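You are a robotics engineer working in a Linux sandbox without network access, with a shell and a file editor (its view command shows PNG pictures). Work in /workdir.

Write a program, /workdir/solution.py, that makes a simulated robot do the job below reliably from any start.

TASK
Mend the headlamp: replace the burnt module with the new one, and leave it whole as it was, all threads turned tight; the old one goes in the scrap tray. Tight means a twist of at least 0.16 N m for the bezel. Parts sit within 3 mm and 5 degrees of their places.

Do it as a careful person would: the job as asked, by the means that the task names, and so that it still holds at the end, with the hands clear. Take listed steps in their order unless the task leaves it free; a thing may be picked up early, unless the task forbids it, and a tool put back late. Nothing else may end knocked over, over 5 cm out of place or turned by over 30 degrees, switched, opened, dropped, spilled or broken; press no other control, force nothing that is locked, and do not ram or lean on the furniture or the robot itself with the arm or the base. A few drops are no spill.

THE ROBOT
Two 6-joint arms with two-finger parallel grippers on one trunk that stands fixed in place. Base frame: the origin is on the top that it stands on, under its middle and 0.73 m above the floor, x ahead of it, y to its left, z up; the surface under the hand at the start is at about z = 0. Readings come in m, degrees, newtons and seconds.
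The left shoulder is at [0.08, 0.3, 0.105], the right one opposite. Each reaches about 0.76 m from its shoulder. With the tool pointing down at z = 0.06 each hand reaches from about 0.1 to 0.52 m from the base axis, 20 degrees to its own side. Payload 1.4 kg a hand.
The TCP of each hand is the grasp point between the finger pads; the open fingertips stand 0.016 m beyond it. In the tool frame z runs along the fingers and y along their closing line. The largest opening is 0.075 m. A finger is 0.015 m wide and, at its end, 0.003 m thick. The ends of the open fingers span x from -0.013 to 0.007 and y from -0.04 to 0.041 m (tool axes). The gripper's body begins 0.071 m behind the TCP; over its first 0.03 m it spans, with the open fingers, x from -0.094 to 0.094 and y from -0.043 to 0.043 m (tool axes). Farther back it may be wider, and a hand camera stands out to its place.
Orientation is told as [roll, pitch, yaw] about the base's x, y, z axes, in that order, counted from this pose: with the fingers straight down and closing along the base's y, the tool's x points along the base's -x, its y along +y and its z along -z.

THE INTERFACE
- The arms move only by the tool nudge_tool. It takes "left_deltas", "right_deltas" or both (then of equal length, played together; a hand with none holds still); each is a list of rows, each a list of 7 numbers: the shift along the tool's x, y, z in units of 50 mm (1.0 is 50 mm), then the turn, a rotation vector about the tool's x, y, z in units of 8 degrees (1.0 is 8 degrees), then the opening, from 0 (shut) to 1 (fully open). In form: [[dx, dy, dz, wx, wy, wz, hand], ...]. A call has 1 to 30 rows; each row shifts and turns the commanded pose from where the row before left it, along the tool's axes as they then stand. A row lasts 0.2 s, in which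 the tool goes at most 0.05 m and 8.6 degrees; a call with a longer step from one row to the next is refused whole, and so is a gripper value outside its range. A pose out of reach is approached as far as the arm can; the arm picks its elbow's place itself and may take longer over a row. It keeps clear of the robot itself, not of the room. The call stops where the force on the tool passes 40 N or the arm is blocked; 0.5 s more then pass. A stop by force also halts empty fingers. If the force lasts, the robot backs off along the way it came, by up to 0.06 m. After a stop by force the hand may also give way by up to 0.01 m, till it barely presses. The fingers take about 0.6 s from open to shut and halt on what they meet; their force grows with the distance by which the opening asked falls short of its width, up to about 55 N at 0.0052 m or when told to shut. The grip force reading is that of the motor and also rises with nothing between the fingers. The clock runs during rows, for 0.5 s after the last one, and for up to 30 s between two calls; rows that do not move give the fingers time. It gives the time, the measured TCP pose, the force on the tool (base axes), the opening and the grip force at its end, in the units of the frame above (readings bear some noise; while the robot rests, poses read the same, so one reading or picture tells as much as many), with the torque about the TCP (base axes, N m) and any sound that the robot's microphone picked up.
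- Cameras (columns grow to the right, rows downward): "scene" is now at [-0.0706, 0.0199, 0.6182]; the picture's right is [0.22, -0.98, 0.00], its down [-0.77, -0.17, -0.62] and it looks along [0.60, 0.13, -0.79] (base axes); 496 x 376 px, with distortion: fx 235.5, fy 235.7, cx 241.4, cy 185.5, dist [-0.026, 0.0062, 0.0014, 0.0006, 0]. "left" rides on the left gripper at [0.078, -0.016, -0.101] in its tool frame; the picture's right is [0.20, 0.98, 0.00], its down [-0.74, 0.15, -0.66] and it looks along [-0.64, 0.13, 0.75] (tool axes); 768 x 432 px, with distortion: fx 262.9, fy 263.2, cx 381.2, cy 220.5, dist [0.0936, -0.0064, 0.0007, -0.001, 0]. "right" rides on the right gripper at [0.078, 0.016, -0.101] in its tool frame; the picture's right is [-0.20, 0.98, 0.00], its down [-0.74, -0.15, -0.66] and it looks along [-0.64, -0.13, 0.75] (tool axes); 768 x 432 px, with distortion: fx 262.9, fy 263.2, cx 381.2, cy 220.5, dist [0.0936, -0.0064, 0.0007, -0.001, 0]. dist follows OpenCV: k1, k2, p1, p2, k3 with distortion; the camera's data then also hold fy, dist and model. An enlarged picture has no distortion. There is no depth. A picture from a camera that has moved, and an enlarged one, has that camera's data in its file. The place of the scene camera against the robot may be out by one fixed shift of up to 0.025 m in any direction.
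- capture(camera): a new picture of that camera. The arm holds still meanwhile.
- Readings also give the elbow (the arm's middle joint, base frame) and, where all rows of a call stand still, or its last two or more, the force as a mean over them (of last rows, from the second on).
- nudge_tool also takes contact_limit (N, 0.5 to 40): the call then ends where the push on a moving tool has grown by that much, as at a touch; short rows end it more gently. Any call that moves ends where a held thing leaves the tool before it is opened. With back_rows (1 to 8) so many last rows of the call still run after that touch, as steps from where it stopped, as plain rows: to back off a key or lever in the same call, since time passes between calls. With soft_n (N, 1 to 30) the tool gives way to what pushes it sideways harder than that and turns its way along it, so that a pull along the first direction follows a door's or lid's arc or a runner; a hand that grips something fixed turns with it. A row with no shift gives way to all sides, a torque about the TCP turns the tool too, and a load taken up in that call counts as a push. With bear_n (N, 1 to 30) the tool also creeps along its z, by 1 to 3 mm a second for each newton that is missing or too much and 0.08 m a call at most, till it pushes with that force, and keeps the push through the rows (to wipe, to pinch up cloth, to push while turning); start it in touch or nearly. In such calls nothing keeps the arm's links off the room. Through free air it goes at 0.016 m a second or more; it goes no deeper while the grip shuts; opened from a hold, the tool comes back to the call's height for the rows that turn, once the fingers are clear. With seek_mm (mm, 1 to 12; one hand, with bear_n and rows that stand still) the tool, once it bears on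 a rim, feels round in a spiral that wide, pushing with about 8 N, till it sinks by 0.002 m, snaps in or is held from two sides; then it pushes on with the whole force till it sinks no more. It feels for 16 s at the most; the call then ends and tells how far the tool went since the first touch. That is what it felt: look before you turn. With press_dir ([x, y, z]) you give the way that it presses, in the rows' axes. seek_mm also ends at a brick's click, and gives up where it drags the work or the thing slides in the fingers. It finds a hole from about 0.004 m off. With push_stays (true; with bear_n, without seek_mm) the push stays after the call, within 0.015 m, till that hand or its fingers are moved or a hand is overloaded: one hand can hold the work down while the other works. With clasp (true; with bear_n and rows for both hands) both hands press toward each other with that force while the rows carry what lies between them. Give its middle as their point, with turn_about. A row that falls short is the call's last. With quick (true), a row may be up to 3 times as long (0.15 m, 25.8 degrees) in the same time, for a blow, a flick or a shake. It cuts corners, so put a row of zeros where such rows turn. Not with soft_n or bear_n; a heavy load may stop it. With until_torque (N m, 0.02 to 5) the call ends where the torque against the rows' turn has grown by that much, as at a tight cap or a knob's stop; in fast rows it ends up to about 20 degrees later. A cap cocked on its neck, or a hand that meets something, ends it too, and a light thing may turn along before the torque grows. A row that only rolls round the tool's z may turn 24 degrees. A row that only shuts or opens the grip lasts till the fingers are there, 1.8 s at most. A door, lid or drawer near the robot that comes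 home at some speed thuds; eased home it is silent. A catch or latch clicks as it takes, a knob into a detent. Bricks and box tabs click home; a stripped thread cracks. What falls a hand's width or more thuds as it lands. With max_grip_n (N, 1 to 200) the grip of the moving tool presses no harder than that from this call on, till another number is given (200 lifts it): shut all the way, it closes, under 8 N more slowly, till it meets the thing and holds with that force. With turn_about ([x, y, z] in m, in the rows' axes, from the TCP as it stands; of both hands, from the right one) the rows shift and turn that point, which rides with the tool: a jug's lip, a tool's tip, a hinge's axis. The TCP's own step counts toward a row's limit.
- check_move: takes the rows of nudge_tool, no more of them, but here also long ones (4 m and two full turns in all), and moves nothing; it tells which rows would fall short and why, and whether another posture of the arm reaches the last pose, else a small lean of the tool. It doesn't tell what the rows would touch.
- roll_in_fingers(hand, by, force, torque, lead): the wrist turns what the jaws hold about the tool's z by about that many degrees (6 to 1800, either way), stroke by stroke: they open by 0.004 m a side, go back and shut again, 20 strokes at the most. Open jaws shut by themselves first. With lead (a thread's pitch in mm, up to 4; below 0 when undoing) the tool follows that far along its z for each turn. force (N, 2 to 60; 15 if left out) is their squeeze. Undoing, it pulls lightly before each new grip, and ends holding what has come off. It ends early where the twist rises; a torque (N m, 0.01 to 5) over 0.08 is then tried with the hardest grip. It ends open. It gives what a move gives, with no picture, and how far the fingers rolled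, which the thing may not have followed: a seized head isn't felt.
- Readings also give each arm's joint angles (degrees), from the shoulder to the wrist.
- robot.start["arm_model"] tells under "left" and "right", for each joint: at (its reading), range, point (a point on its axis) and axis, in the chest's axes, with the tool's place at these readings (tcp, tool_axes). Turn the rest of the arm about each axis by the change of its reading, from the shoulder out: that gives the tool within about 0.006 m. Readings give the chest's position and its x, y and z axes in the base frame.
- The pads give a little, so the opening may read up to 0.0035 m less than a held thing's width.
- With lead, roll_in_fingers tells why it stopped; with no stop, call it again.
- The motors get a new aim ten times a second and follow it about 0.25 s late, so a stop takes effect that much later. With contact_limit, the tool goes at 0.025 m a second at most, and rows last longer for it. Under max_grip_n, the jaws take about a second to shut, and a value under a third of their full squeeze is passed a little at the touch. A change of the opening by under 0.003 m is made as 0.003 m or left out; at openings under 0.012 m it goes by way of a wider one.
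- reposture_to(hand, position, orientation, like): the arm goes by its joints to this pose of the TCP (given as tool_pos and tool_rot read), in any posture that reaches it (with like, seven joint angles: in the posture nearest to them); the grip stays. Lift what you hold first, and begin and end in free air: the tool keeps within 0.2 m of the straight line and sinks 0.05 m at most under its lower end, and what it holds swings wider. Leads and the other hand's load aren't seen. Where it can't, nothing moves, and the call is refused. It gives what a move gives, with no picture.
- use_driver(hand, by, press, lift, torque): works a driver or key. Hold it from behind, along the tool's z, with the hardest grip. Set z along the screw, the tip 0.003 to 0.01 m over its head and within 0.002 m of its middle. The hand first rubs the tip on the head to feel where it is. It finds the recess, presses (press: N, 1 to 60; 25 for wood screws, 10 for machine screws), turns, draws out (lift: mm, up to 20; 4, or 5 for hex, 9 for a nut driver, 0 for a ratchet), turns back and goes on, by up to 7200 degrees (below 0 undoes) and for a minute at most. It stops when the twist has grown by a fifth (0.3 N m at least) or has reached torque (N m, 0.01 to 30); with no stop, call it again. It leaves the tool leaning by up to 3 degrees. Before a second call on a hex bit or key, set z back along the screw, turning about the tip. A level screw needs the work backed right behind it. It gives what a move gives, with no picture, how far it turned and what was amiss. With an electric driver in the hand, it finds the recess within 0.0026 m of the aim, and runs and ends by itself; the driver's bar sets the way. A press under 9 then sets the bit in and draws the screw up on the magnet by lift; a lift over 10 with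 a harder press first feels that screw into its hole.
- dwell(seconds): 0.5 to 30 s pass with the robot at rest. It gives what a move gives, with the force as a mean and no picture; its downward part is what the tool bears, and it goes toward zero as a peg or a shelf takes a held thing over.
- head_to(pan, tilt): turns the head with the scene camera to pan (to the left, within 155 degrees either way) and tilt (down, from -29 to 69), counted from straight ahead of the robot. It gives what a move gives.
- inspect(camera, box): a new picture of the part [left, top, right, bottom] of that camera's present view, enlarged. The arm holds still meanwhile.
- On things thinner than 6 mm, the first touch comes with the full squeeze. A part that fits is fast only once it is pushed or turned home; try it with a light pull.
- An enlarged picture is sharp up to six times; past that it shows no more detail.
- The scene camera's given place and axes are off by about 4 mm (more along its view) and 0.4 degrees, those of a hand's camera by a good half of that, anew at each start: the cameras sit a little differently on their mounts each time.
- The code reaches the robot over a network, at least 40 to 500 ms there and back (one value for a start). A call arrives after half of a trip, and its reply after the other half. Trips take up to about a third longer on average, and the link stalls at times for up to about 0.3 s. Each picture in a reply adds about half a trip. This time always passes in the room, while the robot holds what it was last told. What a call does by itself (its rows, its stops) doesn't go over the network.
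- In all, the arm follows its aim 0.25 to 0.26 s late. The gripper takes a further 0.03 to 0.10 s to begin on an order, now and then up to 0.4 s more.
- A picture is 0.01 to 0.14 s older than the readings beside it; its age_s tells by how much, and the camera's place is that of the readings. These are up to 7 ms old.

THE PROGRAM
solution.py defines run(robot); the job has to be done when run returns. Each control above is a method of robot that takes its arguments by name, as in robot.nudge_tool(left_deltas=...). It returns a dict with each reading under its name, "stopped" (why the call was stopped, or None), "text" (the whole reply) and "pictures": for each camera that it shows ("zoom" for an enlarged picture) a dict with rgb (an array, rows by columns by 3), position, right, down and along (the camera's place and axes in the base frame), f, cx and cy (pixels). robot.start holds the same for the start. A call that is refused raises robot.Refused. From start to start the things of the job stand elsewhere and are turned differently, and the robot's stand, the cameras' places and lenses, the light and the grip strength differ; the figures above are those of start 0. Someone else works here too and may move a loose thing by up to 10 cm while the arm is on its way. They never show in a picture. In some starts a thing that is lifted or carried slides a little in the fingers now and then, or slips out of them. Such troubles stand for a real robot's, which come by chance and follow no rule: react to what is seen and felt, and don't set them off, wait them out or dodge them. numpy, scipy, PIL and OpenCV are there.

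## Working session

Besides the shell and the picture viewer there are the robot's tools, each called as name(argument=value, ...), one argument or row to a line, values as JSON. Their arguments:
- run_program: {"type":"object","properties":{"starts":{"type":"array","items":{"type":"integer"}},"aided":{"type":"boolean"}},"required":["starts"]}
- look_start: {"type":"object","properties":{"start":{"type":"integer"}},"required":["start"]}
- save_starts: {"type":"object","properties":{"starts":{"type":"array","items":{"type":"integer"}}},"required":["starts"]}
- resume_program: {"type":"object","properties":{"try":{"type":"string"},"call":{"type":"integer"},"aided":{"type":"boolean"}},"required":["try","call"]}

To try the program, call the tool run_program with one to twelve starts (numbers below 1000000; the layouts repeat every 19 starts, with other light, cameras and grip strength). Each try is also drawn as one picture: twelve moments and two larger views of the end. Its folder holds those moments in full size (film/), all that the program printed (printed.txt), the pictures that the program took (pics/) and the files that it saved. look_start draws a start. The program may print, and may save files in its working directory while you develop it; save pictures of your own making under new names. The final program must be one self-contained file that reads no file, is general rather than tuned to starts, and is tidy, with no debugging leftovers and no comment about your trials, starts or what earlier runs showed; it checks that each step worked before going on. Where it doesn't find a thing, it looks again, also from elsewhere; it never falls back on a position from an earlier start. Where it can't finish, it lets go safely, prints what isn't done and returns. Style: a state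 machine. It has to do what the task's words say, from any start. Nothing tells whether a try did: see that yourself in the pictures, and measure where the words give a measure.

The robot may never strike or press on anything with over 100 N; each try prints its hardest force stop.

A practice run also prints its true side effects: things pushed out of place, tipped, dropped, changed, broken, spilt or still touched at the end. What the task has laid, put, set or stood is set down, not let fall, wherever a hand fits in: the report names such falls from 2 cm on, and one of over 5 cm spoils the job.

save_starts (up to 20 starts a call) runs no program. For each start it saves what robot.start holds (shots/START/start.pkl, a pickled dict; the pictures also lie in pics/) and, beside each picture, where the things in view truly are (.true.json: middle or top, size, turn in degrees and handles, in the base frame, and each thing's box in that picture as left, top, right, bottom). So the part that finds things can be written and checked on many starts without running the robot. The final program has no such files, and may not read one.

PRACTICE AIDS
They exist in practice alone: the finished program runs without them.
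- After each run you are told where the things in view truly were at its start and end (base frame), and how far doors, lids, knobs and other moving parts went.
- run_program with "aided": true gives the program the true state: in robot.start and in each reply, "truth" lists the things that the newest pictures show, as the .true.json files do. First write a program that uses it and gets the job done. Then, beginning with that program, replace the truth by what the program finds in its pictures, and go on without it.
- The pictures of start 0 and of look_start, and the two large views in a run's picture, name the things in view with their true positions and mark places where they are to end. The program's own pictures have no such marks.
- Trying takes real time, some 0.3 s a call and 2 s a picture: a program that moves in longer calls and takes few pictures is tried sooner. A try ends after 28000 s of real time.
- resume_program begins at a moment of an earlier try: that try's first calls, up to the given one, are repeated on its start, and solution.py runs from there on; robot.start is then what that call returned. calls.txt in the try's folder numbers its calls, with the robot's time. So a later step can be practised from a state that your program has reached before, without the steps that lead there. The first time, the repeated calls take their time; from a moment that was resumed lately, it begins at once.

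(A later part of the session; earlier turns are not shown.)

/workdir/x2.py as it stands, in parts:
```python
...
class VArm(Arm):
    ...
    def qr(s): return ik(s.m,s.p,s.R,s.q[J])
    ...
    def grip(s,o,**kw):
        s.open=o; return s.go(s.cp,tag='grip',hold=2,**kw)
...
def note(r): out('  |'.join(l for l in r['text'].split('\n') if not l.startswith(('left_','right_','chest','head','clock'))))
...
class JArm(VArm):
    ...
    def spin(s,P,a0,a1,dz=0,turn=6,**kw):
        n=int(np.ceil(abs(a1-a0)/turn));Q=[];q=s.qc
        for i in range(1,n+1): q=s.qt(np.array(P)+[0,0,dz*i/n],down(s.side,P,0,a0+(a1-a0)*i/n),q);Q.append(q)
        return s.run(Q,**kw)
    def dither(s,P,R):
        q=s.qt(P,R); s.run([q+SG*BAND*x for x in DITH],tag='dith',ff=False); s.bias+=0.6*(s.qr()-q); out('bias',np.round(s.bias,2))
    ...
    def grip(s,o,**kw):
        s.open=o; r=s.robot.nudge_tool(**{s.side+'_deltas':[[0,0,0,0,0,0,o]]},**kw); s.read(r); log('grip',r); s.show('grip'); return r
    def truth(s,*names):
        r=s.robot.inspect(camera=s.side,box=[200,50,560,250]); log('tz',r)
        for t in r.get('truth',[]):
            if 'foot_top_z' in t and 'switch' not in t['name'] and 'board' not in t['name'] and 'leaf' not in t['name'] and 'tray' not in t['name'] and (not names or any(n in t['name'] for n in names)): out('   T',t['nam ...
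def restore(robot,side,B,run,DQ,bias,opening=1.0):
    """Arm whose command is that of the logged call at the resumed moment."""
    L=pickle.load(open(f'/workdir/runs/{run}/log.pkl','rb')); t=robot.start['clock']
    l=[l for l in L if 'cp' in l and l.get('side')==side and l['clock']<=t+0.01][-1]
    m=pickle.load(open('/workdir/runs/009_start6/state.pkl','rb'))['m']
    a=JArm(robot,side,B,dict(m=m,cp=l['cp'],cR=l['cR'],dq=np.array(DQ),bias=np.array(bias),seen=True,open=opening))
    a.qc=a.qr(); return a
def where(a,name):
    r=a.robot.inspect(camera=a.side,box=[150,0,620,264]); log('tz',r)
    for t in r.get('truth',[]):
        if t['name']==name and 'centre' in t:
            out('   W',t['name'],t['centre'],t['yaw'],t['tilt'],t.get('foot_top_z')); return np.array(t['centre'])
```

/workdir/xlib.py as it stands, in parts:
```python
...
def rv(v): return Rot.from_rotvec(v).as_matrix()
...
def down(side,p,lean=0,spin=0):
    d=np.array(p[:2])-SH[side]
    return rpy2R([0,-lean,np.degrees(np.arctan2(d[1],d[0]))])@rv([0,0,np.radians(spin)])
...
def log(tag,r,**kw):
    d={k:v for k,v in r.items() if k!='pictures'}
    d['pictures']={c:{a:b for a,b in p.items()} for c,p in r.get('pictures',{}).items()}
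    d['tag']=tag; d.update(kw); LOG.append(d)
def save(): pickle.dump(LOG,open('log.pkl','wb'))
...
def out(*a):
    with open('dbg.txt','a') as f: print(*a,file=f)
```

```bash
cd /workdir && grep -v '^look' runs/016_start6/dbg.txt | cut -c1-190 | sed 's/ q=\[[^]]*\]//; s/stop=None//; s/\[0.0[0-9]*, 0.0[0-9]*, 0.0[0-9]*\] //; s/\[0.304, 0.054, 0.038\] //'
```

```text
--- offset [0. 0. 0.]
run t=329.1  true=[319.1 -50.9 127.7] [ 0.  -0.  88.7] F=[1.8 2.  0.5] T=[ 0.    0.01 -0.03] w=0.0457 g=26.5
dith t=331.9  true=[318.9 -51.1 128.7] [-0.1 -0.1 89. ] F=[2.  1.3 1.1] T=[-0.04  0.02  0.  ] w=0.0457 g=26.3
bias [ 0.1  -0.07  0.53 -0.01  0.03 -0.7 ]
   T reflector [0.32, -0.05, 0.067] -91.0 0 [0.055, 0.078]
   T lens [0.32, -0.05, 0.08] -89.0 0 [0.072, 0.088]
   T bezel [0.319, -0.05, 0.117] 149.0 0 [0.093, 0.142]
run t=333.9  true=[318.3 -50.7 114.2] [ 0.2  0.2 89. ] F=[ 0.1 -0.3 -0.4] T=[0.04 0.01 0.02] w=0.0457 g=26.7
   T reflector [0.32, -0.05, 0.067] -91.0 0 [0.055, 0.078]
   T lens [0.32, -0.05, 0.08] -89.0 0 [0.072, 0.088]
   T bezel [0.318, -0.05, 0.103] 149.0 0 [0.079, 0.128]
   T headlamp body [0.319, -0.05, 0.031] -89.0 0 [0.012, 0.05]
run t=336.5  true=[318.5 -51.2  85. ] [ 0.1  0.3 88.9] F=[1.2 2.4 6.5] T=[ 0.05 -0.01  0.  ] w=0.0457 g=26.7
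   T reflector [0.319, -0.05, 0.067] -91.0 0 [0.055, 0.078]
   T lens [0.319, -0.05, 0.08] -89.0 0 [0.072, 0.088]
   T bezel [0.318, -0.051, 0.074] 149.0 0 [0.05, 0.099]
   T headlamp body [0.319, -0.05, 0.031] -89.0 0 [0.012, 0.05]
run t=339.7  true=[318.8 -51.5 129. ] [-0.2 -0.2 88.9] F=[-2.3 -1.8 -1.6] T=[ 0.02 -0.01  0.01] w=0.0457 g=26.0
--- offset [-0.03920815 -1.99961564  0.        ]
run t=340.5  true=[319.  -52.5 128. ] [-0.2 -0.1 88.9] F=[2.  3.  0.7] T=[0. 0. 0.] w=0.0457 g=26.4
dith t=343.3  true=[318.4 -52.9 128.4] [-0.2 -0.1 89. ] F=[1.3 1.7 0.9] T=[ 0.    0.02 -0.01] w=0.0457 g=26.0
bias [ 0.22 -0.19  0.64 -0.12  0.06 -0.62]
   T reflector [0.319, -0.05, 0.067] -91.0 0 [0.055, 0.078]
   T lens [0.319, -0.05, 0.08] -89.0 0 [0.072, 0.088]
   T bezel [0.318, -0.051, 0.117] 149.0 0 [0.093, 0.142]
run t=345.5  true=[319.  -52.7 114.3] [ 0.   0.1 89. ] F=[ 1.2  2.1 -0.3] T=[-0.09  0.   -0.01] w=0.0457 g=26.2
   T reflector [0.319, -0.05, 0.067] -91.0 0 [0.055, 0.078]
   T lens [0.319, -0.05, 0.08] -89.0 0 [0.072, 0.088]
   T bezel [0.318, -0.051, 0.103] 149.0 0 [0.079, 0.128]
   T headlamp body [0.319, -0.05, 0.031] -89.0 0 [0.012, 0.05]
run t=348.1  true=[318.3 -52.8  84.6] [-0.2 -0.2 88.9] F=[-1.6  0.   4.1] T=[ 0.09 -0.09  0.02] w=0.0457 g=26.3
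   T reflector [0.319, -0.051, 0.067] -91.0 0 [0.055, 0.078]
   T lens [0.319, -0.051, 0.08] -89.0 0 [0.072, 0.088]
   T bezel [0.318, -0.052, 0.074] 149.0 1 [0.05, 0.099]
   T headlamp body [0.319, -0.05, 0.031] -89.0 0 [0.012, 0.05]
run t=351.4  true=[319.2 -53.4 129.4] [ 0.   0.1 88.9] F=[-0.7 -1.1 -1.3] T=[-0.01  0.01 -0.02] w=0.0457 g=26.2
--- offset [-2.99942346  0.05881222  0.        ]
run t=352.2  true=[317.2 -52.5 127.9] [ 0.   0.1 89. ] F=[1.4 1.9 0.4] T=[-0.01  0.01  0.05] w=0.0457 g=26.2
dith t=355.0  true=[316.4 -52.1 127.3] [ 0.2  0.2 88.8] F=[-1.8 -1.2 -1.7] T=[-0.02 -0.01 -0.01] w=0.0457 g=26.1
bias [ 0.17 -0.06  0.56 -0.01  0.02 -0.61]
   T reflector [0.319, -0.051, 0.066] -91.0 0 [0.055, 0.078]
   T lens [0.319, -0.051, 0.08] -89.0 0 [0.072, 0.088]
   T bezel [0.317, -0.051, 0.116] 149.0 0 [0.092, 0.141]
run t=356.9  true=[316.1 -51.8 114.5] [ 0.1  0.2 88.8] F=[2.9 2.4 0. ] T=[-0.02  0.   -0.02] w=0.0457 g=26.5
   T reflector [0.319, -0.051, 0.067] -91.0 0 [0.055, 0.078]
   T lens [0.318, -0.051, 0.08] -89.0 0 [0.072, 0.088]
   T bezel [0.316, -0.051, 0.103] 149.0 0 [0.079, 0.127]
   T headlamp body [0.319, -0.05, 0.031] -89.0 0 [0.012, 0.05]
run t=359.6  true=[316.8 -51.5  84.9] [-0.1 -0.  88.8] F=[2.7 2.2 6.8] T=[-0.05  0.    0.  ] w=0.0457 g=26.4
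   T reflector [0.319, -0.051, 0.066] -91.0 0 [0.055, 0.078]
   T lens [0.318, -0.051, 0.08] -90.0 0 [0.072, 0.088]
   T bezel [0.317, -0.051, 0.074] 149.0 0 [0.05, 0.099]
   T headlamp body [0.319, -0.05, 0.031] -89.0 0 [0.012, 0.05]
run t=362.8  true=[316.4 -52.4 128.4] [-0.2 -0.  89. ] F=[-0.9 -1.6 -2.5] T=[0.01 0.01 0.02] w=0.0457 g=26.6
--- offset [0.0784163  3.99923129 0.        ]
run t=363.6  true=[319.2 -48.1 129.1] [-0.4 -0.3 89. ] F=[-2.6 -1.7 -3. ] T=[-0.03 -0.04  0.02] w=0.0457 g=25.6
dith t=366.4  true=[319.6 -48.2 128.2] [-0.1 -0.  89. ] F=[ 0.5  0.3 -0.1] T=[-0.01 -0.01 -0.03] w=0.0457 g=26.3
bias [ 0.14 -0.14  0.65 -0.05  0.05 -0.68]
   T reflector [0.318, -0.05, 0.066] -91.0 0 [0.055, 0.078]
   T lens [0.318, -0.05, 0.08] -89.0 0 [0.072, 0.088]
   T bezel [0.32, -0.047, 0.117] 149.0 0 [0.093, 0.141]
run t=368.4  true=[318.4 -48.6 114.3] [ 0.1  0.3 89. ] F=[-1.2 -1.4 -1.1] T=[ 0.01  0.   -0.02] w=0.0457 g=26.2
   T reflector [0.319, -0.05, 0.067] -91.0 0 [0.055, 0.078]
   T lens [0.319, -0.05, 0.08] -89.0 0 [0.072, 0.088]
   T bezel [0.319, -0.048, 0.103] 149.0 0 [0.079, 0.127]
   T headlamp body [0.319, -0.05, 0.031] -89.0 0 [0.012, 0.05]
run t=371.0  true=[319.2 -46.8  84.9] [-0.2 -0.1 89. ] F=[2.2 3.2 4.3] T=[-0.06  0.05  0.03] w=0.0457 g=25.9
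   T reflector [0.319, -0.049, 0.067] -91.0 0 [0.055, 0.078]
   T lens [0.319, -0.049, 0.08] -89.0 0 [0.072, 0.088]
   T bezel [0.32, -0.047, 0.074] 149.0 0 [0.05, 0.099]
   T headlamp body [0.319, -0.05, 0.031] -89.0 0 [0.012, 0.05]
run t=374.3  true=[319.8 -47.4 129.6] [-0.1 -0.  89. ] F=[-3.2 -3.4 -1.4] T=[ 0.01 -0.04 -0.02] w=0.0457 g=26.3
--- offset [ 4.99903911 -0.09802037  0.        ]
run t=375.1  true=[323.3 -48.5 129.7] [-0.3 -0.2 89.2] F=[-2.2 -1.9 -1.5] T=[ 0.02 -0.05 -0.03] w=0.0457 g=26.2
dith t=377.9  true=[322.7 -50.2 128. ] [ 0.   0.2 89.1] F=[-1.9 -1.4 -2.4] T=[ 0.01 -0.02  0.01] w=0.0457 g=26.6
bias [ 0.37 -0.04  0.51  0.07  0.1  -0.56]
   T reflector [0.319, -0.049, 0.067] -91.0 0 [0.055, 0.078]
   T lens [0.319, -0.048, 0.08] -89.0 0 [0.072, 0.088]
   T bezel [0.322, -0.048, 0.117] 149.0 0 [0.092, 0.141]
run t=380.0  true=[322.7 -51.  114.3] [ 0.1  0.3 89.1] F=[ 2.3  1.4 -0.1] T=[-0.01  0.03 -0.02] w=0.0457 g=26.1
   T reflector [0.32, -0.049, 0.067] -91.0 0 [0.055, 0.078]
   T lens [0.32, -0.049, 0.08] -89.0 0 [0.072, 0.088]
   T bezel [0.322, -0.049, 0.103] 149.0 0 [0.079, 0.128]
   T headlamp body [0.319, -0.05, 0.031] -89.0 0 [0.012, 0.05]
run t=382.6  true=[322.5 -51.8  84.9] [ 0.1  0.4 89. ] F=[2.3 2.9 5.2] T=[ 0.04  0.07 -0.03] w=0.0457 g=26.4
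   T reflector [0.32, -0.05, 0.066] -91.0 0 [0.055, 0.078]
   T lens [0.321, -0.05, 0.08] -89.0 0 [0.072, 0.088]
   T bezel [0.322, -0.051, 0.074] 149.0 0 [0.05, 0.099]
   T headlamp body [0.319, -0.05, 0.031] -89.0 0 [0.012, 0.05]
run t=385.9  true=[323.4 -51.8 128.3] [-0.2 -0.  89. ] F=[-2.5 -2.7 -2.2] T=[-0.01 -0.03  0.01] w=0.0457 g=26.4
--- offset [0. 0. 0.]
run t=386.7  true=[319.8 -51.8 126.5] [-0.1 -0.  89. ] F=[2.6 2.5 0.7] T=[-0.02  0.01  0.04] w=0.0457 g=26.3
dith t=389.5  true=[318.9 -51.9 127.6] [ 0.1 -0.  89. ] F=[-1.6 -0.8 -1. ] T=[0.   0.01 0.01] w=0.0457 g=26.5
bias [ 0.36 -0.07  0.62  0.04  0.03 -0.62]
   T reflector [0.321, -0.05, 0.067] -91.0 0 [0.055, 0.078]
   T lens [0.322, -0.049, 0.08] -89.0 0 [0.072, 0.088]
   T bezel [0.319, -0.051, 0.116] 149.0 0 [0.092, 0.141]
run t=391.4  true=[319. -52. 115.] [ 0.2  0.1 89. ] F=[2.4 2.7 0.1] T=[-0.04  0.02 -0.01] w=0.0457 g=26.3
   T reflector [0.321, -0.05, 0.067] -91.0 0 [0.055, 0.078]
   T lens [0.32, -0.05, 0.08] -89.0 0 [0.072, 0.088]
   T bezel [0.319, -0.051, 0.104] 149.0 0 [0.079, 0.128]
   T headlamp body [0.319, -0.05, 0.031] -89.0 0 [0.012, 0.05]
run t=394.1  true=[319.9 -50.3  82.3] [-0.1 -0.2 89. ] F=[2.5 2.5 4.7] T=[-0.06  0.   -0.01] w=0.0457 g=25.8
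   T reflector [0.319, -0.052, 0.067] -92.0 0 [0.055, 0.078]
   T lens [0.319, -0.052, 0.08] -90.0 0 [0.072, 0.088]
   T bezel [0.32, -0.05, 0.072] 148.0 0 [0.048, 0.096]
   T headlamp body [0.319, -0.05, 0.031] -90.0 0 [0.012, 0.05]
run t=396.5  true=[319.8 -49.8  83.8] [ -1.   -1.  130.8] F=[3.2 2.4 0. ] T=[ 0.    0.1  -0.42] w=0.0462 g=26.0
   T bezel [0.32, -0.05, 0.072] 153.0 0 [0.047, 0.096]
   T headlamp body [0.319, -0.05, 0.031] -89.0 0 [0.012, 0.05]
do t=400.4  true=[320.  -51.5  81.9] [-0.3 -0.2 44.1] F=[-2.3 -3.3 -3.6] T=[-0.05 -0.02  0.1 ] w=0.0461 g=25.3
   T bezel [0.32, -0.05, 0.071] 67.0 0 [0.047, 0.096]
   T headlamp body [0.319, -0.05, 0.031] -91.0 0 [0.012, 0.05]
do t=404.2  true=[320.7 -51.1  81.9] [  0.5  -0.3 -45.6] F=[1.4 3.3 0.7] T=[-0.16  0.05  0.06] w=0.0461 g=25.5
right joints allow a turn about the tool's z of: [30.0, -210.0]
   T bezel [0.32, -0.05, 0.071] -23.0 1 [0.047, 0.096]
   T headlamp body [0.319, -0.05, 0.031] -91.0 0 [0.012, 0.051]
grip t=405.3  true=[320.7 -51.2  81.8] [  0.5  -0.3 -45.7] F=[1.  0.8 0.4] T=[ 0.02 -0.01  0.03] w=0.075 g=0.1
   T bezel [0.32, -0.05, 0.071] -23.0 0 [0.047, 0.095]
   T headlamp body [0.319, -0.05, 0.031] -91.0 0 [0.012, 0.05]
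run t=411.5  true=[319.5 -51.8  82.6] [ -0.2   0.1 133.4] F=[-0.9  0.2 -0.2] T=[-0.02 -0.03 -0.01] w=0.075 g=0.1
dith t=414.3  true=[319.7 -51.   82.7] [ -0.4  -0.1 133.8] F=[-0.6 -0.3  0. ] T=[ 0.02 -0.01  0.  ] w=0.075 g=0.1
bias [ 0.35 -0.21  0.57 -0.01 -0.01 -0.59]
grip t=416.8  true=[319.8 -50.   82.8] [ -0.6  -0.1 133.8] F=[1.2 0.8 0.3] T=[-0.09  0.06 -0.02] w=0.0461 g=26.1
do t=420.6  true=[319.9 -51.9  81.4] [-0.2  0.1 44.4] F=[-2.2 -3.3  0. ] T=[ 0.07 -0.04  0.07] w=0.0461 g=26.1
   T bezel [0.32, -0.05, 0.071] -111.0 0 [0.046, 0.095]
   T headlamp body [0.319, -0.05, 0.031] -91.0 0 [0.012, 0.05]
do t=424.5  true=[320.7 -51.   81.5] [  0.4  -0.2 -45.9] F=[2.9 2.6 0.8] T=[-0.2   0.08  0.08] w=0.0461 g=27.2
right joints allow a turn about the tool's z of: [30.0, -210.0]
   T bezel [0.32, -0.05, 0.07] 158.0 0 [0.046, 0.095]
   T headlamp body [0.319, -0.05, 0.031] -91.0 0 [0.012, 0.05]
grip t=425.6  true=[320.7 -51.1  81.3] [  0.3  -0.1 -46.2] F=[2.  0.9 1.1] T=[-0.07  0.01  0.06] w=0.075 g=0.0
   T bezel [0.32, -0.05, 0.07] 158.0 0 [0.046, 0.095]
   T headlamp body [0.319, -0.05, 0.031] -91.0 0 [0.012, 0.05]
run t=431.7  true=[319.8 -51.3  81.4] [  0.1   0.1 133.4] F=[0.6 1.3 0.6] T=[-0.02  0.01 -0.04] w=0.075 g=0.1
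dith t=434.5  true=[319.7 -51.5  81.6] [ -0.1  -0.  133.6] F=[-0.3  0.9 -0.7] T=[ 0.01 -0.03 -0.01] w=0.075 g=0.0
bias [ 0.33 -0.2   0.47  0.02 -0.01 -0.46]
grip t=436.9  true=[320.2 -50.8  81.7] [ -0.3   0.1 133.7] F=[-1.  -0.3 -0.6] T=[0.06 0.   0.  ] w=0.0462 g=20.4
do t=440.7  true=[319.5 -52.   80.6] [-0.2  0.1 44.3] F=[0.1 0.3 0.6] T=[ 0.09 -0.02  0.11] w=0.0462 g=21.0
   T bezel [0.32, -0.05, 0.07] 70.0 0 [0.046, 0.094]
   T headlamp body [0.319, -0.05, 0.031] -91.0 0 [0.012, 0.05]
do t=444.5  true=[320.5 -50.5  80. ] [ -0.   -0.2 -45.8] F=[ 1.9  2.2 -0.1] T=[0.1  0.04 0.08] w=0.0462 g=20.9
right joints allow a turn about the tool's z of: [30.0, -210.0]
   T bezel [0.32, -0.05, 0.07] -20.0 0 [0.045, 0.094]
   T headlamp body [0.319, -0.05, 0.031] -91.0 0 [0.012, 0.05]
grip t=445.6  true=[320.6 -51.   79.7] [ -0.   -0.1 -46. ] F=[ 2.2  1.2 -0.4] T=[-0.02  0.02  0.02] w=0.075 g=0.1
   T bezel [0.32, -0.05, 0.07] -20.0 0 [0.045, 0.094]
   T headlamp body [0.319, -0.05, 0.031] -91.0 0 [0.012, 0.05]
run t=451.8  true=[319.6 -51.4  81.4] [ -0.2   0.1 133.7] F=[2.4 3.3 1.7] T=[-0.05  0.   -0.03] w=0.075 g=0.0
dith t=454.6  true=[319.2 -51.9  81.9] [  0.    0.1 133.9] F=[-0.4 -1.4 -0.1] T=[ 0.   -0.03 -0.01] w=0.075 g=0.1
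bias [ 0.35 -0.24  0.4   0.14  0.03 -0.47]
grip t=456.8  true=[320.6 -51.   82.1] [ -0.4   0.1 133.9] F=[-0.7 -0.2  0.7] T=[ 0.11 -0.03  0.  ] w=0.0461 g=21.1
```

```bash
cd /workdir
tail -2 runs/016_start6/calls.txt; grep -A3 "^undo" runs/008_start6/dbg.txt | grep -v "^--" | cut -c1-200 | sed 's/ q=\[[^]]*\]//; s/stop=None//'
cat > solution.py <<'EOF'
import sys,os
sys.path.insert(0,'/workdir')
from x2 import *
def run(robot):
    L=np.array([.32,-.05,0]); side='right'
    DQ=np.array([.35,.6,-.9,1.0,2.1,-.9])
    a=restore(robot,side,[.365,-.05,.012],'016_start6',DQ,[0.35,-0.24,0.4,0.14,0.03,-0.47],0)
    G=np.array([.3195,-.0512,.080])
    for i in range(3):
        for s in range(-90,90,15):
            a.spin(G,s,s+15,turn=5,tag='do'); where(a,'bezel')
            if 'sound' in a.r['text'] or 'crack' in a.r['text']: note(a.r)
        a.grip(1); a.truth('bezel','body')
        a.spin(G,90,-90,turn=7); a.dither(G,down(side,L,0,-90)); a.grip(0,max_grip_n=20)
        save()
EOF
```

```text
314 454.6 s nudge_tool
315 456.8 s nudge_tool
undo t=28.7  true=[318.9 -48.6  78.2] [ -0.2  -0.3 133.1] F=[1.8 3.1 2.4] T=[-0.09  0.13 -0.06] w=0.0461 g=26.4
right joints allow a turn about the tool's z of: [210.0, -30.0]
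   T bezel [0.32, -0.05, 0.068] [0.047, 0.047, 0.048] 88.0 0 [0.044, 0.092]
   T headlamp body [0.319, -0.05, 0.031] [0.304, 0.054, 0.038] -89.0 0 [0.012, 0.05]
undo t=48.4  true=[320.9 -50.5  80. ] [ -0.6   0.2 133.6] F=[2.2 2.9 2.5] T=[-0.15  0.07 -0.06] w=0.0462 g=26.4
right joints allow a turn about the tool's z of: [210.0, -30.0]
   T bezel [0.319, -0.05, 0.069] [0.047, 0.047, 0.048] -94.0 1 [0.044, 0.094]
   T headlamp body [0.319, -0.05, 0.031] [0.304, 0.054, 0.038] -89.0 1 [0.012, 0.051]
undo t=68.3  true=[320.9 -50.9  81.2] [ -0.6   0.3 133.5] F=[1.5 2.4 3.4] T=[-0.14  0.09 -0.06] w=0.0461 g=25.6
right joints allow a turn about the tool's z of: [210.0, -30.0]
   T bezel [0.32, -0.05, 0.07] [0.047, 0.047, 0.048] 83.0 1 [0.045, 0.094]
   T headlamp body [0.319, -0.05, 0.031] [0.304, 0.054, 0.038] -89.0 1 [0.012, 0.051]
undo t=88.0  true=[320.7 -50.4  79.1] [ -0.1   0.2 133.3] F=[2.7 2.2 0.5] T=[-0.02  0.01 -0.08] w=0.0456 g=31.6
right joints allow a turn about the tool's z of: [210.0, -30.0]
   T bezel [0.32, -0.05, 0.07] [0.047, 0.047, 0.048] -101.0 0 [0.046, 0.095]
   T headlamp body [0.319, -0.05, 0.031] [0.304, 0.054, 0.038] -89.0 0 [0.012, 0.05]
undo t=107.6  true=[320.  -50.4  78.9] [ -0.4   0.5 133.4] F=[2.5 3.1 2.4] T=[-0.06  0.06 -0.09] w=0.0456 g=25.9
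right joints allow a turn about the tool's z of: [210.0, -30.0]
   T bezel [0.32, -0.05, 0.071] [0.047, 0.047, 0.048] 77.0 1 [0.047, 0.096]
   T headlamp body [0.319, -0.05, 0.031] [0.304, 0.054, 0.038] -89.0 0 [0.012, 0.05]
undo t=127.2  true=[322.1 -51.1  79.7] [ -0.3   0.6 133.4] F=[2.4 1.4 2.5] T=[-0.13  0.1  -0.08] w=0.0456 g=31.7
right joints allow a turn about the tool's z of: [210.0, -30.0]
   T bezel [0.32, -0.05, 0.072] [0.047, 0.047, 0.048] -105.0 0 [0.047, 0.096]
   T headlamp body [0.319, -0.05, 0.031] [0.304, 0.054, 0.038] -89.0 0 [0.012, 0.05]
undo t=146.8  true=[321.8 -50.4  78.4] [ -0.5   0.2 133.8] F=[1.4 2.3 0.1] T=[-0.03 -0.03 -0.02] w=0.0457 g=25.9
right joints allow a turn about the tool's z of: [210.0, -30.0]
   T bezel [0.32, -0.05, 0.072] [0.047, 0.047, 0.048] 74.0 0 [0.047, 0.096]
   T headlamp body [0.319, -0.05, 0.031] [0.304, 0.054, 0.038] -89.0 0 [0.012, 0.05]
```

resume_program(
  try="016_start6",
  call=315,
  aided=true,
)

```text
start 6: the program ran to its end; ended at 552 s after 87 calls; force stops 0; side effects: lamp bezel is still touched; picture: runs/017_start6/film.png
truly, at the start (base frame, m): new module middle [0.434, -0.12, 0.023], turned -35.0 degrees; lens middle [0.32, -0.05, 0.08], turned -90.0 degrees; bezel middle [0.32, -0.05, 0.067], turned -90.0 degrees; scrap tray top [0.415, 0.135, 0.016], turned -90.0 degrees; scrap tray middle [0.415, 0.135, 0.022], turned -90.0 degrees; headlamp board middle [0.365, -0.05, 0.012], turned -90.0 degrees; headlamp body middle [0.319, -0.05, 0.031], turned -90.0 degrees; headlamp leaflet middle [0.633, -0.05, 0.133], turned -90.0 degrees
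truly, at the end (base frame, m): new module middle [0.434, -0.12, 0.023], turned -35.0 degrees; lens middle [0.318, -0.052, 0.08], turned -90.0 degrees; bezel middle [0.319, -0.051, 0.067], turned 168.0 degrees; scrap tray top [0.415, 0.135, 0.016], turned -90.0 degrees; headlamp body middle [0.318, -0.051, 0.031], turned -90.0 degrees; headlamp board middle [0.365, -0.05, 0.012], turned -90.0 degrees; scrap tray middle [0.415, 0.135, 0.022], turned -90.0 degrees; headlamp leaflet middle [0.633, -0.05, 0.133], turned -90.0 degrees
```

```bash
cd /workdir && grep -v '^look' runs/017_start6/dbg.txt | cut -c1-190 | sed 's/ q=\[[^]]*\]//; s/stop=None//; s/\[0.0[0-9]*, 0.0[0-9]*, 0.0[0-9]*\] //; s/\[0.304, 0.054, 0.038\] //' | awk '/^   W/{printf "%s\n",$0; next} /^do/{printf "%s",$0; next} {print}'
```

```text
do t=458.0  true=[320.2 -51.2  81.7] [ -0.3   0.3 119. ] F=[-1.6 -3.  -0.4] T=[ 0.13 -0.01  0.09] w=0.0461 g=20.8   W bezel [0.32, -0.05, 0.07] -34.0 0 [0.045, 0.094]
do t=459.3  true=[320.5 -51.3  81.6] [ -0.5   0.2 104.4] F=[-0.6  0.1  0.7] T=[-0.04  0.07  0.05] w=0.0461 g=20.9   W bezel [0.32, -0.05, 0.069] -48.0 0 [0.045, 0.094]
do t=460.7  true=[320.  -51.8  81.5] [-0.7  0.1 89.4] F=[ 0.1 -0.6  1.2] T=[-0.03  0.09  0.07] w=0.0461 g=20.8   W bezel [0.32, -0.05, 0.07] -63.0 0 [0.045, 0.094]
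do t=462.1  true=[319.9 -51.6  81.1] [-0.4  0.1 74.4] F=[-1.3 -0.8  0.6] T=[-0.03  0.07  0.08] w=0.0461 g=20.9   W bezel [0.32, -0.05, 0.069] -78.0 0 [0.045, 0.094]
do t=463.5  true=[320.2 -51.5  80.8] [-0.3  0.2 59.1] F=[0.1 0.6 1.4] T=[0.05 0.02 0.08] w=0.0461 g=21.2   W bezel [0.32, -0.05, 0.069] -94.0 0 [0.045, 0.094]
do t=464.9  true=[319.8 -51.4  80.6] [-0.4  0.1 44.3] F=[-2.6 -1.9  0.5] T=[0.13 0.07 0.06] w=0.0461 g=20.9   W bezel [0.32, -0.05, 0.069] -108.0 0 [0.045, 0.094]
do t=466.2  true=[319.6 -50.7  80.6] [-0.2 -0.1 29.2] F=[ 1.6 -0.9  0.6] T=[-0.02  0.1   0.1 ] w=0.0461 g=21.0   W bezel [0.32, -0.05, 0.069] -124.0 0 [0.045, 0.093]
do t=467.6  true=[320.3 -51.2  80.7] [-0.2  0.2 14.2] F=[ 1.3 -0.5  0.2] T=[0.23 0.   0.08] w=0.0461 g=20.7   W bezel [0.32, -0.05, 0.069] -138.0 0 [0.045, 0.094]
do t=468.9  true=[320.1 -51.1  80.6] [-0.1 -0.1 -0.9] F=[2.2 1.5 1.2] T=[0.   0.06 0.08] w=0.0461 g=21.1   W bezel [0.32, -0.05, 0.069] -153.0 0 [0.045, 0.094]
do t=470.2  true=[320.2 -51.   80.5] [  0.   -0.2 -16. ] F=[2.5 2.2 1.6] T=[0.  0.1 0.1] w=0.0461 g=20.6   W bezel [0.32, -0.05, 0.069] -168.0 0 [0.045, 0.094]
do t=471.6  true=[320.4 -51.   80.5] [  0.1  -0.1 -31. ] F=[2.7 1.4 0.4] T=[0.09 0.05 0.04] w=0.0461 g=20.9   W bezel [0.32, -0.05, 0.069] 177.0 0 [0.045, 0.093]
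do t=472.9  true=[320.6 -50.8  80.4] [  0.3  -0.1 -45.8] F=[1.9 2.4 2.2] T=[-0.02  0.06  0.07] w=0.0461 g=20.4   W bezel [0.32, -0.05, 0.069] 162.0 0 [0.045, 0.093]
grip t=474.0  true=[320.2 -51.3  80.1] [  0.2  -0.1 -46. ] F=[2.1 0.9 1.1] T=[0.02 0.01 0.04] w=0.075 g=0.1
   T bezel [0.32, -0.05, 0.069] 162.0 0 [0.045, 0.093]
   T headlamp body [0.319, -0.05, 0.031] -91.0 0 [0.012, 0.05]
run t=480.2  true=[319.9 -50.2  79.3] [  0.1   0.1 133.3] F=[1.6 1.3 0.7] T=[-0.01 -0.03 -0.05] w=0.075 g=0.1
dith t=483.1  true=[319.3 -51.   79.1] [  0.1  -0.  133.6] F=[-1.4 -1.  -1. ] T=[ 0.08 -0.05 -0.03] w=0.075 g=0.1
bias [ 0.37 -0.14  0.39  0.11  0.01 -0.31]
grip t=485.9  true=[319.5 -50.1  79.3] [ -0.1  -0.  133.6] F=[0.8 0.7 0.1] T=[-0.03 -0.03 -0.02] w=0.0462 g=16.0
do t=487.9  true=[320.4 -51.5  78.8] [  0.1   0.1 118.8] F=[-2.1 -4.1 -0.3] T=[ 0.08 -0.03  0.04] w=0.0462 g=15.8   W bezel [0.32, -0.05, 0.069] 148.0 0 [0.045, 0.093]
do t=489.8  true=[320.4 -51.6  78.6] [ -0.1   0.4 104. ] F=[-1.7 -2.8  0.1] T=[ 0.01 -0.04  0.02] w=0.0462 g=16.5   W bezel [0.32, -0.05, 0.069] 133.0 0 [0.044, 0.093]
do t=492.2  true=[319.3 -50.9  78.4] [-0.1  0.7 89.1] F=[-1.9 -2.6  0.2] T=[ 0.09 -0.01 -0.02] w=0.0462 g=15.9   W bezel [0.32, -0.05, 0.069] 118.0 0 [0.044, 0.093]
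do t=493.6  true=[320.  -52.3  78.3] [-0.1  0.7 74.2] F=[-3.  -2.9  0.2] T=[ 0.03 -0.01  0.07] w=0.0462 g=15.6   W bezel [0.32, -0.05, 0.069] 104.0 0 [0.044, 0.093]
do t=495.5  true=[319.1 -51.   78.3] [-0.3  0.3 59.2] F=[-0.5 -1.9 -0.6] T=[0.07 0.05 0.02] w=0.0462 g=16.1   W bezel [0.32, -0.05, 0.069] 88.0 0 [0.044, 0.093]
do t=497.5  true=[319.2 -51.5  78.3] [-0.3  0.2 44.2] F=[ 1.2 -0.1 -0.5] T=[0.02 0.08 0.11] w=0.0462 g=16.0   W bezel [0.32, -0.05, 0.069] 74.0 0 [0.044, 0.093]
do t=498.9  true=[319.5 -51.5  78.5] [-0.3 -0.  29.2] F=[1.6 1.2 0.4] T=[0.02 0.02 0.05] w=0.0462 g=16.4   W bezel [0.319, -0.05, 0.069] 59.0 1 [0.044, 0.093]
do t=500.7  true=[319.4 -51.8  78.1] [-0.2 -0.  14. ] F=[-0.5  0.1  0.3] T=[0.02 0.05 0.08] w=0.0461 g=16.5   W bezel [0.319, -0.05, 0.069] 44.0 1 [0.044, 0.093]
do t=502.7  true=[319.2 -50.8  78.1] [-0.1 -0.2 -0.9] F=[4.  2.3 0.5] T=[-0.06  0.08  0.06] w=0.0461 g=16.6   W bezel [0.319, -0.05, 0.069] 29.0 1 [0.044, 0.093]
do t=504.2  true=[319.5 -51.   77.9] [  0.   -0.2 -15.8] F=[ 0.5  0.3 -0.1] T=[ 0.09 -0.01  0.02] w=0.0461 g=15.9   W bezel [0.319, -0.05, 0.069] 14.0 1 [0.044, 0.093]
do t=506.1  true=[320.6 -51.3  77.6] [  0.   -0.4 -31.3] F=[1.4 1.8 0.1] T=[-0.06  0.04  0.04] w=0.0461 g=16.5   W bezel [0.32, -0.05, 0.068] -1.0 0 [0.044, 0.092]
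do t=507.9  true=[319.8 -51.   77.6] [  0.2  -0.4 -45.9] F=[-0.5 -0.9  0.3] T=[-0.04  0.02  0.08] w=0.0461 g=16.2   W bezel [0.32, -0.05, 0.068] -16.0 0 [0.044, 0.093]
grip t=509.0  true=[319.9 -51.3  77.8] [  0.1  -0.4 -46.2] F=[ 0.4  0.7 -0.6] T=[-0.02 -0.04  0.  ] w=0.075 g=0.1
   T bezel [0.32, -0.05, 0.068] -16.0 0 [0.044, 0.092]
   T headlamp body [0.319, -0.05, 0.031] -91.0 0 [0.012, 0.05]
run t=515.2  true=[319.5 -49.5  79.7] [  0.1   0.1 133.7] F=[ 0.4 -1.2 -0.7] T=[ 0.02 -0.05 -0.02] w=0.075 g=0.0
dith t=518.0  true=[318.3 -50.8  79.5] [ -0.1  -0.  133.6] F=[-0.8 -1.  -0.9] T=[ 0.   -0.03  0.01] w=0.075 g=0.1
bias [ 0.48 -0.23  0.57 -0.05  0.   -0.05]
grip t=520.8  true=[318.9 -49.   80.2] [ -0.4  -0.1 133.8] F=[1.5 2.  0.2] T=[-0.02  0.01 -0.01] w=0.0457 g=16.2
do t=522.9  true=[320. -49.  80.] [ -0.1   0.2 119. ] F=[ 1.   1.2 -0.2] T=[0.05 0.02 0.08] w=0.0457 g=16.1   W bezel [0.32, -0.05, 0.068] -30.0 0 [0.044, 0.093]
do t=524.4  true=[320.2 -50.4  79.4] [ -0.3   0.3 104.5] F=[-3.  -2.9  0.1] T=[0.02 0.01 0.07] w=0.0457 g=16.3   W bezel [0.32, -0.05, 0.068] -44.0 0 [0.044, 0.092]
do t=526.2  true=[320.6 -50.3  79.2] [-0.4  0.3 89.1] F=[-0.6 -0.4 -0.8] T=[0.04 0.01 0.09] w=0.0457 g=16.2   W bezel [0.32, -0.05, 0.068] -59.0 0 [0.044, 0.092]
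do t=528.1  true=[320.5 -50.3  79. ] [-0.3  0.2 74.2] F=[-1.6 -0.9 -0.2] T=[ 0.05 -0.03  0.06] w=0.0457 g=16.3   W bezel [0.32, -0.05, 0.068] -74.0 0 [0.044, 0.092]
do t=529.6  true=[319.6 -50.6  78.9] [-0.3  0.1 59.5] F=[-2.4 -3.7 -0.8] T=[0.1  0.   0.09] w=0.0457 g=16.3   W bezel [0.32, -0.05, 0.068] -89.0 0 [0.044, 0.092]
do t=531.0  true=[319.7 -51.1  78.9] [-0.4 -0.2 44.6] F=[-1.7 -2.3  0.2] T=[ 0.08 -0.02  0.09] w=0.0457 g=16.1   W bezel [0.32, -0.05, 0.068] -103.0 0 [0.044, 0.092]
do t=532.3  true=[320.4 -51.   78.9] [-0.3 -0.4 29.6] F=[-0.1  0.8  0.3] T=[ 0.03 -0.05  0.06] w=0.0457 g=16.5   W bezel [0.32, -0.05, 0.068] -118.0 0 [0.043, 0.092]
do t=533.6  true=[320.5 -50.9  78.8] [-0.2 -0.4 14.6] F=[ 1.9  2.3 -0.5] T=[0.25 0.01 0.07] w=0.0457 g=15.7   W bezel [0.32, -0.05, 0.068] -133.0 0 [0.043, 0.092]
do t=535.0  true=[321.  -51.2  78.9] [-0.2 -0.3 -0.7] F=[2.7 1.5 0.4] T=[0.24 0.01 0.09] w=0.0457 g=16.2   W bezel [0.32, -0.05, 0.068] -148.0 1 [0.043, 0.092]
do t=536.3  true=[321.1 -51.5  78.7] [  0.1  -0.4 -15.7] F=[2.9 1.3 0.8] T=[0.09 0.03 0.06] w=0.0457 g=16.5   W bezel [0.32, -0.05, 0.068] -164.0 1 [0.043, 0.092]
do t=537.7  true=[321.  -51.7  78.7] [  0.2  -0.3 -30.7] F=[ 2.1  0.9 -0.6] T=[ 0.23 -0.03  0.11] w=0.0457 g=16.1   W bezel [0.32, -0.05, 0.068] -179.0 0 [0.043, 0.092]
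do t=539.0  true=[321.2 -51.6  78.7] [  0.2  -0.3 -45.2] F=[ 2.8  2.1 -0.1] T=[0.09 0.03 0.15] w=0.0457 g=16.8   W bezel [0.32, -0.05, 0.068] 167.0 0 [0.043, 0.092]
grip t=540.1  true=[321.5 -51.   80.4] [  0.5  -0.4 -46.1] F=[1.6 0.5 0.1] T=[-0.03 -0.03  0.04] w=0.0746 g=0.2
   T bezel [0.32, -0.05, 0.067] 167.0 0 [0.043, 0.092]
   T headlamp body [0.319, -0.05, 0.031] -91.0 0 [0.012, 0.05]
run t=546.3  true=[318.4 -50.1  80.2] [ -0.2   0.1 133.8] F=[ 0.6  0.1 -1. ] T=[ 0.02 -0.05 -0.01] w=0.0746 g=0.0
dith t=549.1  true=[318.  -50.5  80.2] [  0.1   0.1 134. ] F=[-0.7 -0.7 -0.5] T=[-0.02  0.04 -0.02] w=0.0746 g=0.0
bias [ 0.65 -0.23  0.55  0.04  0.04  0.03]
grip t=551.9  true=[318.3 -49.   80.8] [ -0.3  -0.  134.1] F=[1.2 0.3 0.3] T=[-0.05  0.04  0.01] w=0.0457 g=16.1
```

```bash
cd /workdir
cat > replay1.py <<'EOF'
import sys,pickle,os,importlib.util
sys.path.insert(0,'/workdir')
import x2,xlib
from x2 import *
run,prev,t0=sys.argv[1],sys.argv[2],float(sys.argv[3])
Lg=pickle.load(open(f'runs/{run}/log.pkl','rb')); Lp=pickle.load(open(f'runs/{prev}/log.pkl','rb'))
st=[l for l in Lp if l.get('clock')==t0][-1]
ROWS=[]
class Robot:
    start=st; i=0
    def nxt(s): s.i+=1; return dict(Lg[s.i-1])
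    def nudge_tool(s,**k): r=s.nxt(); ROWS.append((np.array(k['right_deltas']),r)); return r
    def capture(s,**k): return s.nxt()
    def inspect(s,**k): return s.nxt()
spec=importlib.util.spec_from_file_location('s',f'runs/{run}/solution.py'); m=importlib.util.module_from_spec(spec); spec.loader.exec_module(m)
os.chdir('/tmp'); m.save=lambda:None
try: m.run(Robot())
except IndexError: pass
res=[]
for h in (0,.5,1):
    P,R=st['cp'].copy(),st['cR'].copy(); o=[]
    for rows,r in ROWS:
        for w in rows:
            P=P+R@rv(np.radians(w[3:6]*8*h))@w[:3]*.05; R=R@rv(np.radians(w[3:6]*8))
        if r['tag']=='dith': o.append((np.array(r['right_tool_pos'])-P)*1000)
    res.append(np.array(o))
print(np.round(np.hstack(res),1))
EOF
python3 replay1.py 015_start6 014_start6 225.9; python3 replay1.py 016_start6 015_start6 328.2;  python3 replay1.py 017_start6 016_start6 456.8
```

```text
[[-1.5  0.2  1.7 -1.1  2.8  2.1 -0.8  5.5  2.5]
 [-1.3  1.1  0.1 -0.6  6.5  0.9  0.2 11.8  1.7]
 [ 0.1  1.9 -0.7  1.1  7.9  0.4  2.  13.9  1.5]
 [-1.2  0.5 -1.   0.1  7.3  0.4  1.3 13.9  1.8]
 [-1.1  0.5 -1.8  0.3  7.9 -0.1  1.8 15.3  1.6]
 [-2.6 -0.1 -0.6 -0.8  8.   1.3  0.9 16.   3.3]
 [-1.5  0.1 -1.2  0.5  8.9  1.1  2.5 17.6  3.3]
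 [-1.5 -1.9 -1.1  0.8  7.5  1.5  3.1 17.   4. ]
 [-1.  -1.7 -2.5  1.6  8.5  0.3  4.1 18.6  3.1]
 [-0.3 -2.3 -0.1  4.2  7.2  3.2  8.5 16.6  6.6]
 [-1.6 -1.3 -2.7 10.3  5.   0.9 22.4 11.8  4.5]]
[[-1.3 -0.8 -1.3 -1.2 -0.2 -1.  -1.   0.4 -0.7]
 [-2.  -0.3 -1.2 -1.6  1.1 -0.6 -1.2  2.5  0.1]
 [-1.6 -1.1 -2.1 -0.8  1.1 -1.1 -0.1  3.3 -0.2]
 [-1.4 -1.3 -1.5 -0.4  1.5 -0.4  0.5  4.4  0.8]
 [-3.2  0.5 -1.7 -2.   4.  -0.3 -0.8  7.6  1.2]
 [-2.9 -0.4 -2.1 -1.4  3.9 -0.3  0.1  8.3  1.4]
 [-2.7  0.2 -0.5 -1.   5.9  1.5  0.8 11.6  3.6]
 [-2.5  0.1 -0.6 -0.6  7.   1.7  1.3 13.8  4. ]
 [-2.8 -0.1  0.1 -0.7  7.8  2.6  1.3 15.8  5.2]]Traceback (most recent call last):
  File "/workdir/replay1.py", line 21, in <module>
    P,R=st['cp'].copy(),st['cR'].copy(); o=[]
        ~~^^^^^^
KeyError: 'cp'
```

```bash
cd /workdir && sed -i 's/^for h in (0,.5,1):/for h,dec in ((0,9),(0,3),(0,2)):/; s/        for w in rows:/        for w in np.round(rows,dec):/; s/st=\[l for l in Lp if l.get(.clock.)==t0\]\[-1\]/st=[l for l in Lp if l.get("clock")==t0][-1]; st={**[l for l in Lp if "cp" in l and l["clock"]<=t0][-1],**st}/' replay1.py; python3 replay1.py 015_start6 014_start6 225.9; python3 replay1.py 016_start6 015_start6 328.2;  python3 replay1.py 017_start6 016_start6 456.8
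```

```text
[[ -1.5   0.2   1.7  -1.4   0.2   1.7  -2.1  -2.2   3.5]
 [ -1.3   1.1   0.1  -1.1   1.   -0.1  -2.6  -1.    2.2]
 [  0.1   1.9  -0.7   0.4   1.8  -0.8  -1.5   0.1   1.3]
 [ -1.2   0.5  -1.   -1.    0.6  -1.1  -3.1  -2.5   1.8]
 [ -1.1   0.5  -1.8  -1.    0.5  -1.7  -3.6  -2.3  -0.3]
 [ -2.6  -0.1  -0.6  -2.5  -0.1  -0.7  -5.6  -2.9   1.3]
 [ -1.5   0.1  -1.2  -1.6   0.2  -1.3  -4.6  -3.8   2.3]
 [ -1.5  -1.9  -1.1  -1.7  -1.8  -1.3  -4.8  -7.1   3. ]
 [ -1.   -1.7  -2.5  -1.3  -1.3  -2.8  -4.7  -7.4   2.7]
 [ -0.3  -2.3  -0.1  -1.1  -1.9   0.1  -0.5 -14.2   3.8]
 [ -1.6  -1.3  -2.7  -2.   -1.   -2.7  -5.1 -10.8   0.4]]
[[ -1.3  -0.8  -1.3  -1.3  -0.9  -1.4  -2.   -0.8  -1.8]
 [ -2.   -0.3  -1.2  -2.   -0.3  -1.3  -4.2  -1.5  -2.9]
 [ -1.6  -1.1  -2.1  -1.5  -0.9  -2.   -4.5  -3.7  -5.9]
 [ -1.4  -1.3  -1.5  -1.4  -1.2  -1.3  -4.3  -5.2  -4.5]
 [ -3.2   0.5  -1.7  -3.2   0.7  -1.5  -6.8  -4.6  -3.8]
 [ -2.9  -0.4  -2.1  -2.9  -0.3  -1.9  -7.3  -6.4  -6.5]
 [ -2.7   0.2  -0.5  -2.7   0.3  -0.1  -8.6 -11.3  -8.9]
 [ -2.5   0.1  -0.6  -2.3   0.2  -0.2  -9.  -12.  -10.8]
 [ -2.8  -0.1   0.1  -2.6  -0.1   0.6  -9.7 -12.9 -11.8]]
[[-2.9  0.1 -1.2 -3.   0.3 -1.1 -3.9 -1.6 -1.5]
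 [-4.1  0.5 -1.3 -4.4  0.6 -1.1 -5.7 -1.9 -2.4]
 [-5.1  1.  -0.9 -5.5  1.1 -0.6 -7.2 -1.9 -2.4]]
```

```bash
cd /workdir && tail -1 runs/017_start6/calls.txt; cat > solution.py <<'EOF'
import sys,os
sys.path.insert(0,'/workdir')
from x2 import *
def run(robot):
    L=np.array([.32,-.05,0]); side='right'
    DQ=np.array([.35,.6,-.9,1.0,2.1,-.9])
    a=restore(robot,side,[.365,-.05,.012],'017_start6',DQ,[0.65,-0.23,0.55,0.04,0.04,0.03],0)
    G=np.array([.3195,-.0512,.079])
    s=-90
    for g in (20,30,45):
        a.grip(0,max_grip_n=g)
        for k in range(12):
            a.spin(G,s,s+5,turn=2.5,tag='do',hold=3); s+=5; out('e6',np.round(a.qr()[5]-a.qc[5],2)); where(a,'bezel'); note(a.r)
        save()
EOF
```

```text
402 551.9 s nudge_tool
```

resume_program(
  try="017_start6",
  call=402,
  aided=true,
)

```text
start 6: the program ran to its end; ended at 621 s after 75 calls; force stops 0; side effects: lamp bezel is still touched; picture: runs/018_start6/film.png
truly, at the start (base frame, m): new module middle [0.434, -0.12, 0.023], turned -35.0 degrees; lens middle [0.32, -0.05, 0.08], turned -90.0 degrees; bezel middle [0.32, -0.05, 0.067], turned -90.0 degrees; scrap tray top [0.415, 0.135, 0.016], turned -90.0 degrees; scrap tray middle [0.415, 0.135, 0.022], turned -90.0 degrees; headlamp board middle [0.365, -0.05, 0.012], turned -90.0 degrees; headlamp body middle [0.319, -0.05, 0.031], turned -90.0 degrees; headlamp leaflet middle [0.633, -0.05, 0.133], turned -90.0 degrees
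truly, at the end (base frame, m): new module middle [0.434, -0.12, 0.023], turned -35.0 degrees; lens middle [0.317, -0.051, 0.08], turned -90.0 degrees; bezel middle [0.319, -0.051, 0.067], turned 149.0 degrees; scrap tray top [0.415, 0.135, 0.016], turned -90.0 degrees; headlamp body middle [0.318, -0.051, 0.031], turned -90.0 degrees; headlamp board middle [0.365, -0.05, 0.012], turned -90.0 degrees; scrap tray middle [0.415, 0.135, 0.022], turned -90.0 degrees; headlamp leaflet middle [0.633, -0.05, 0.133], turned -90.0 degrees
```

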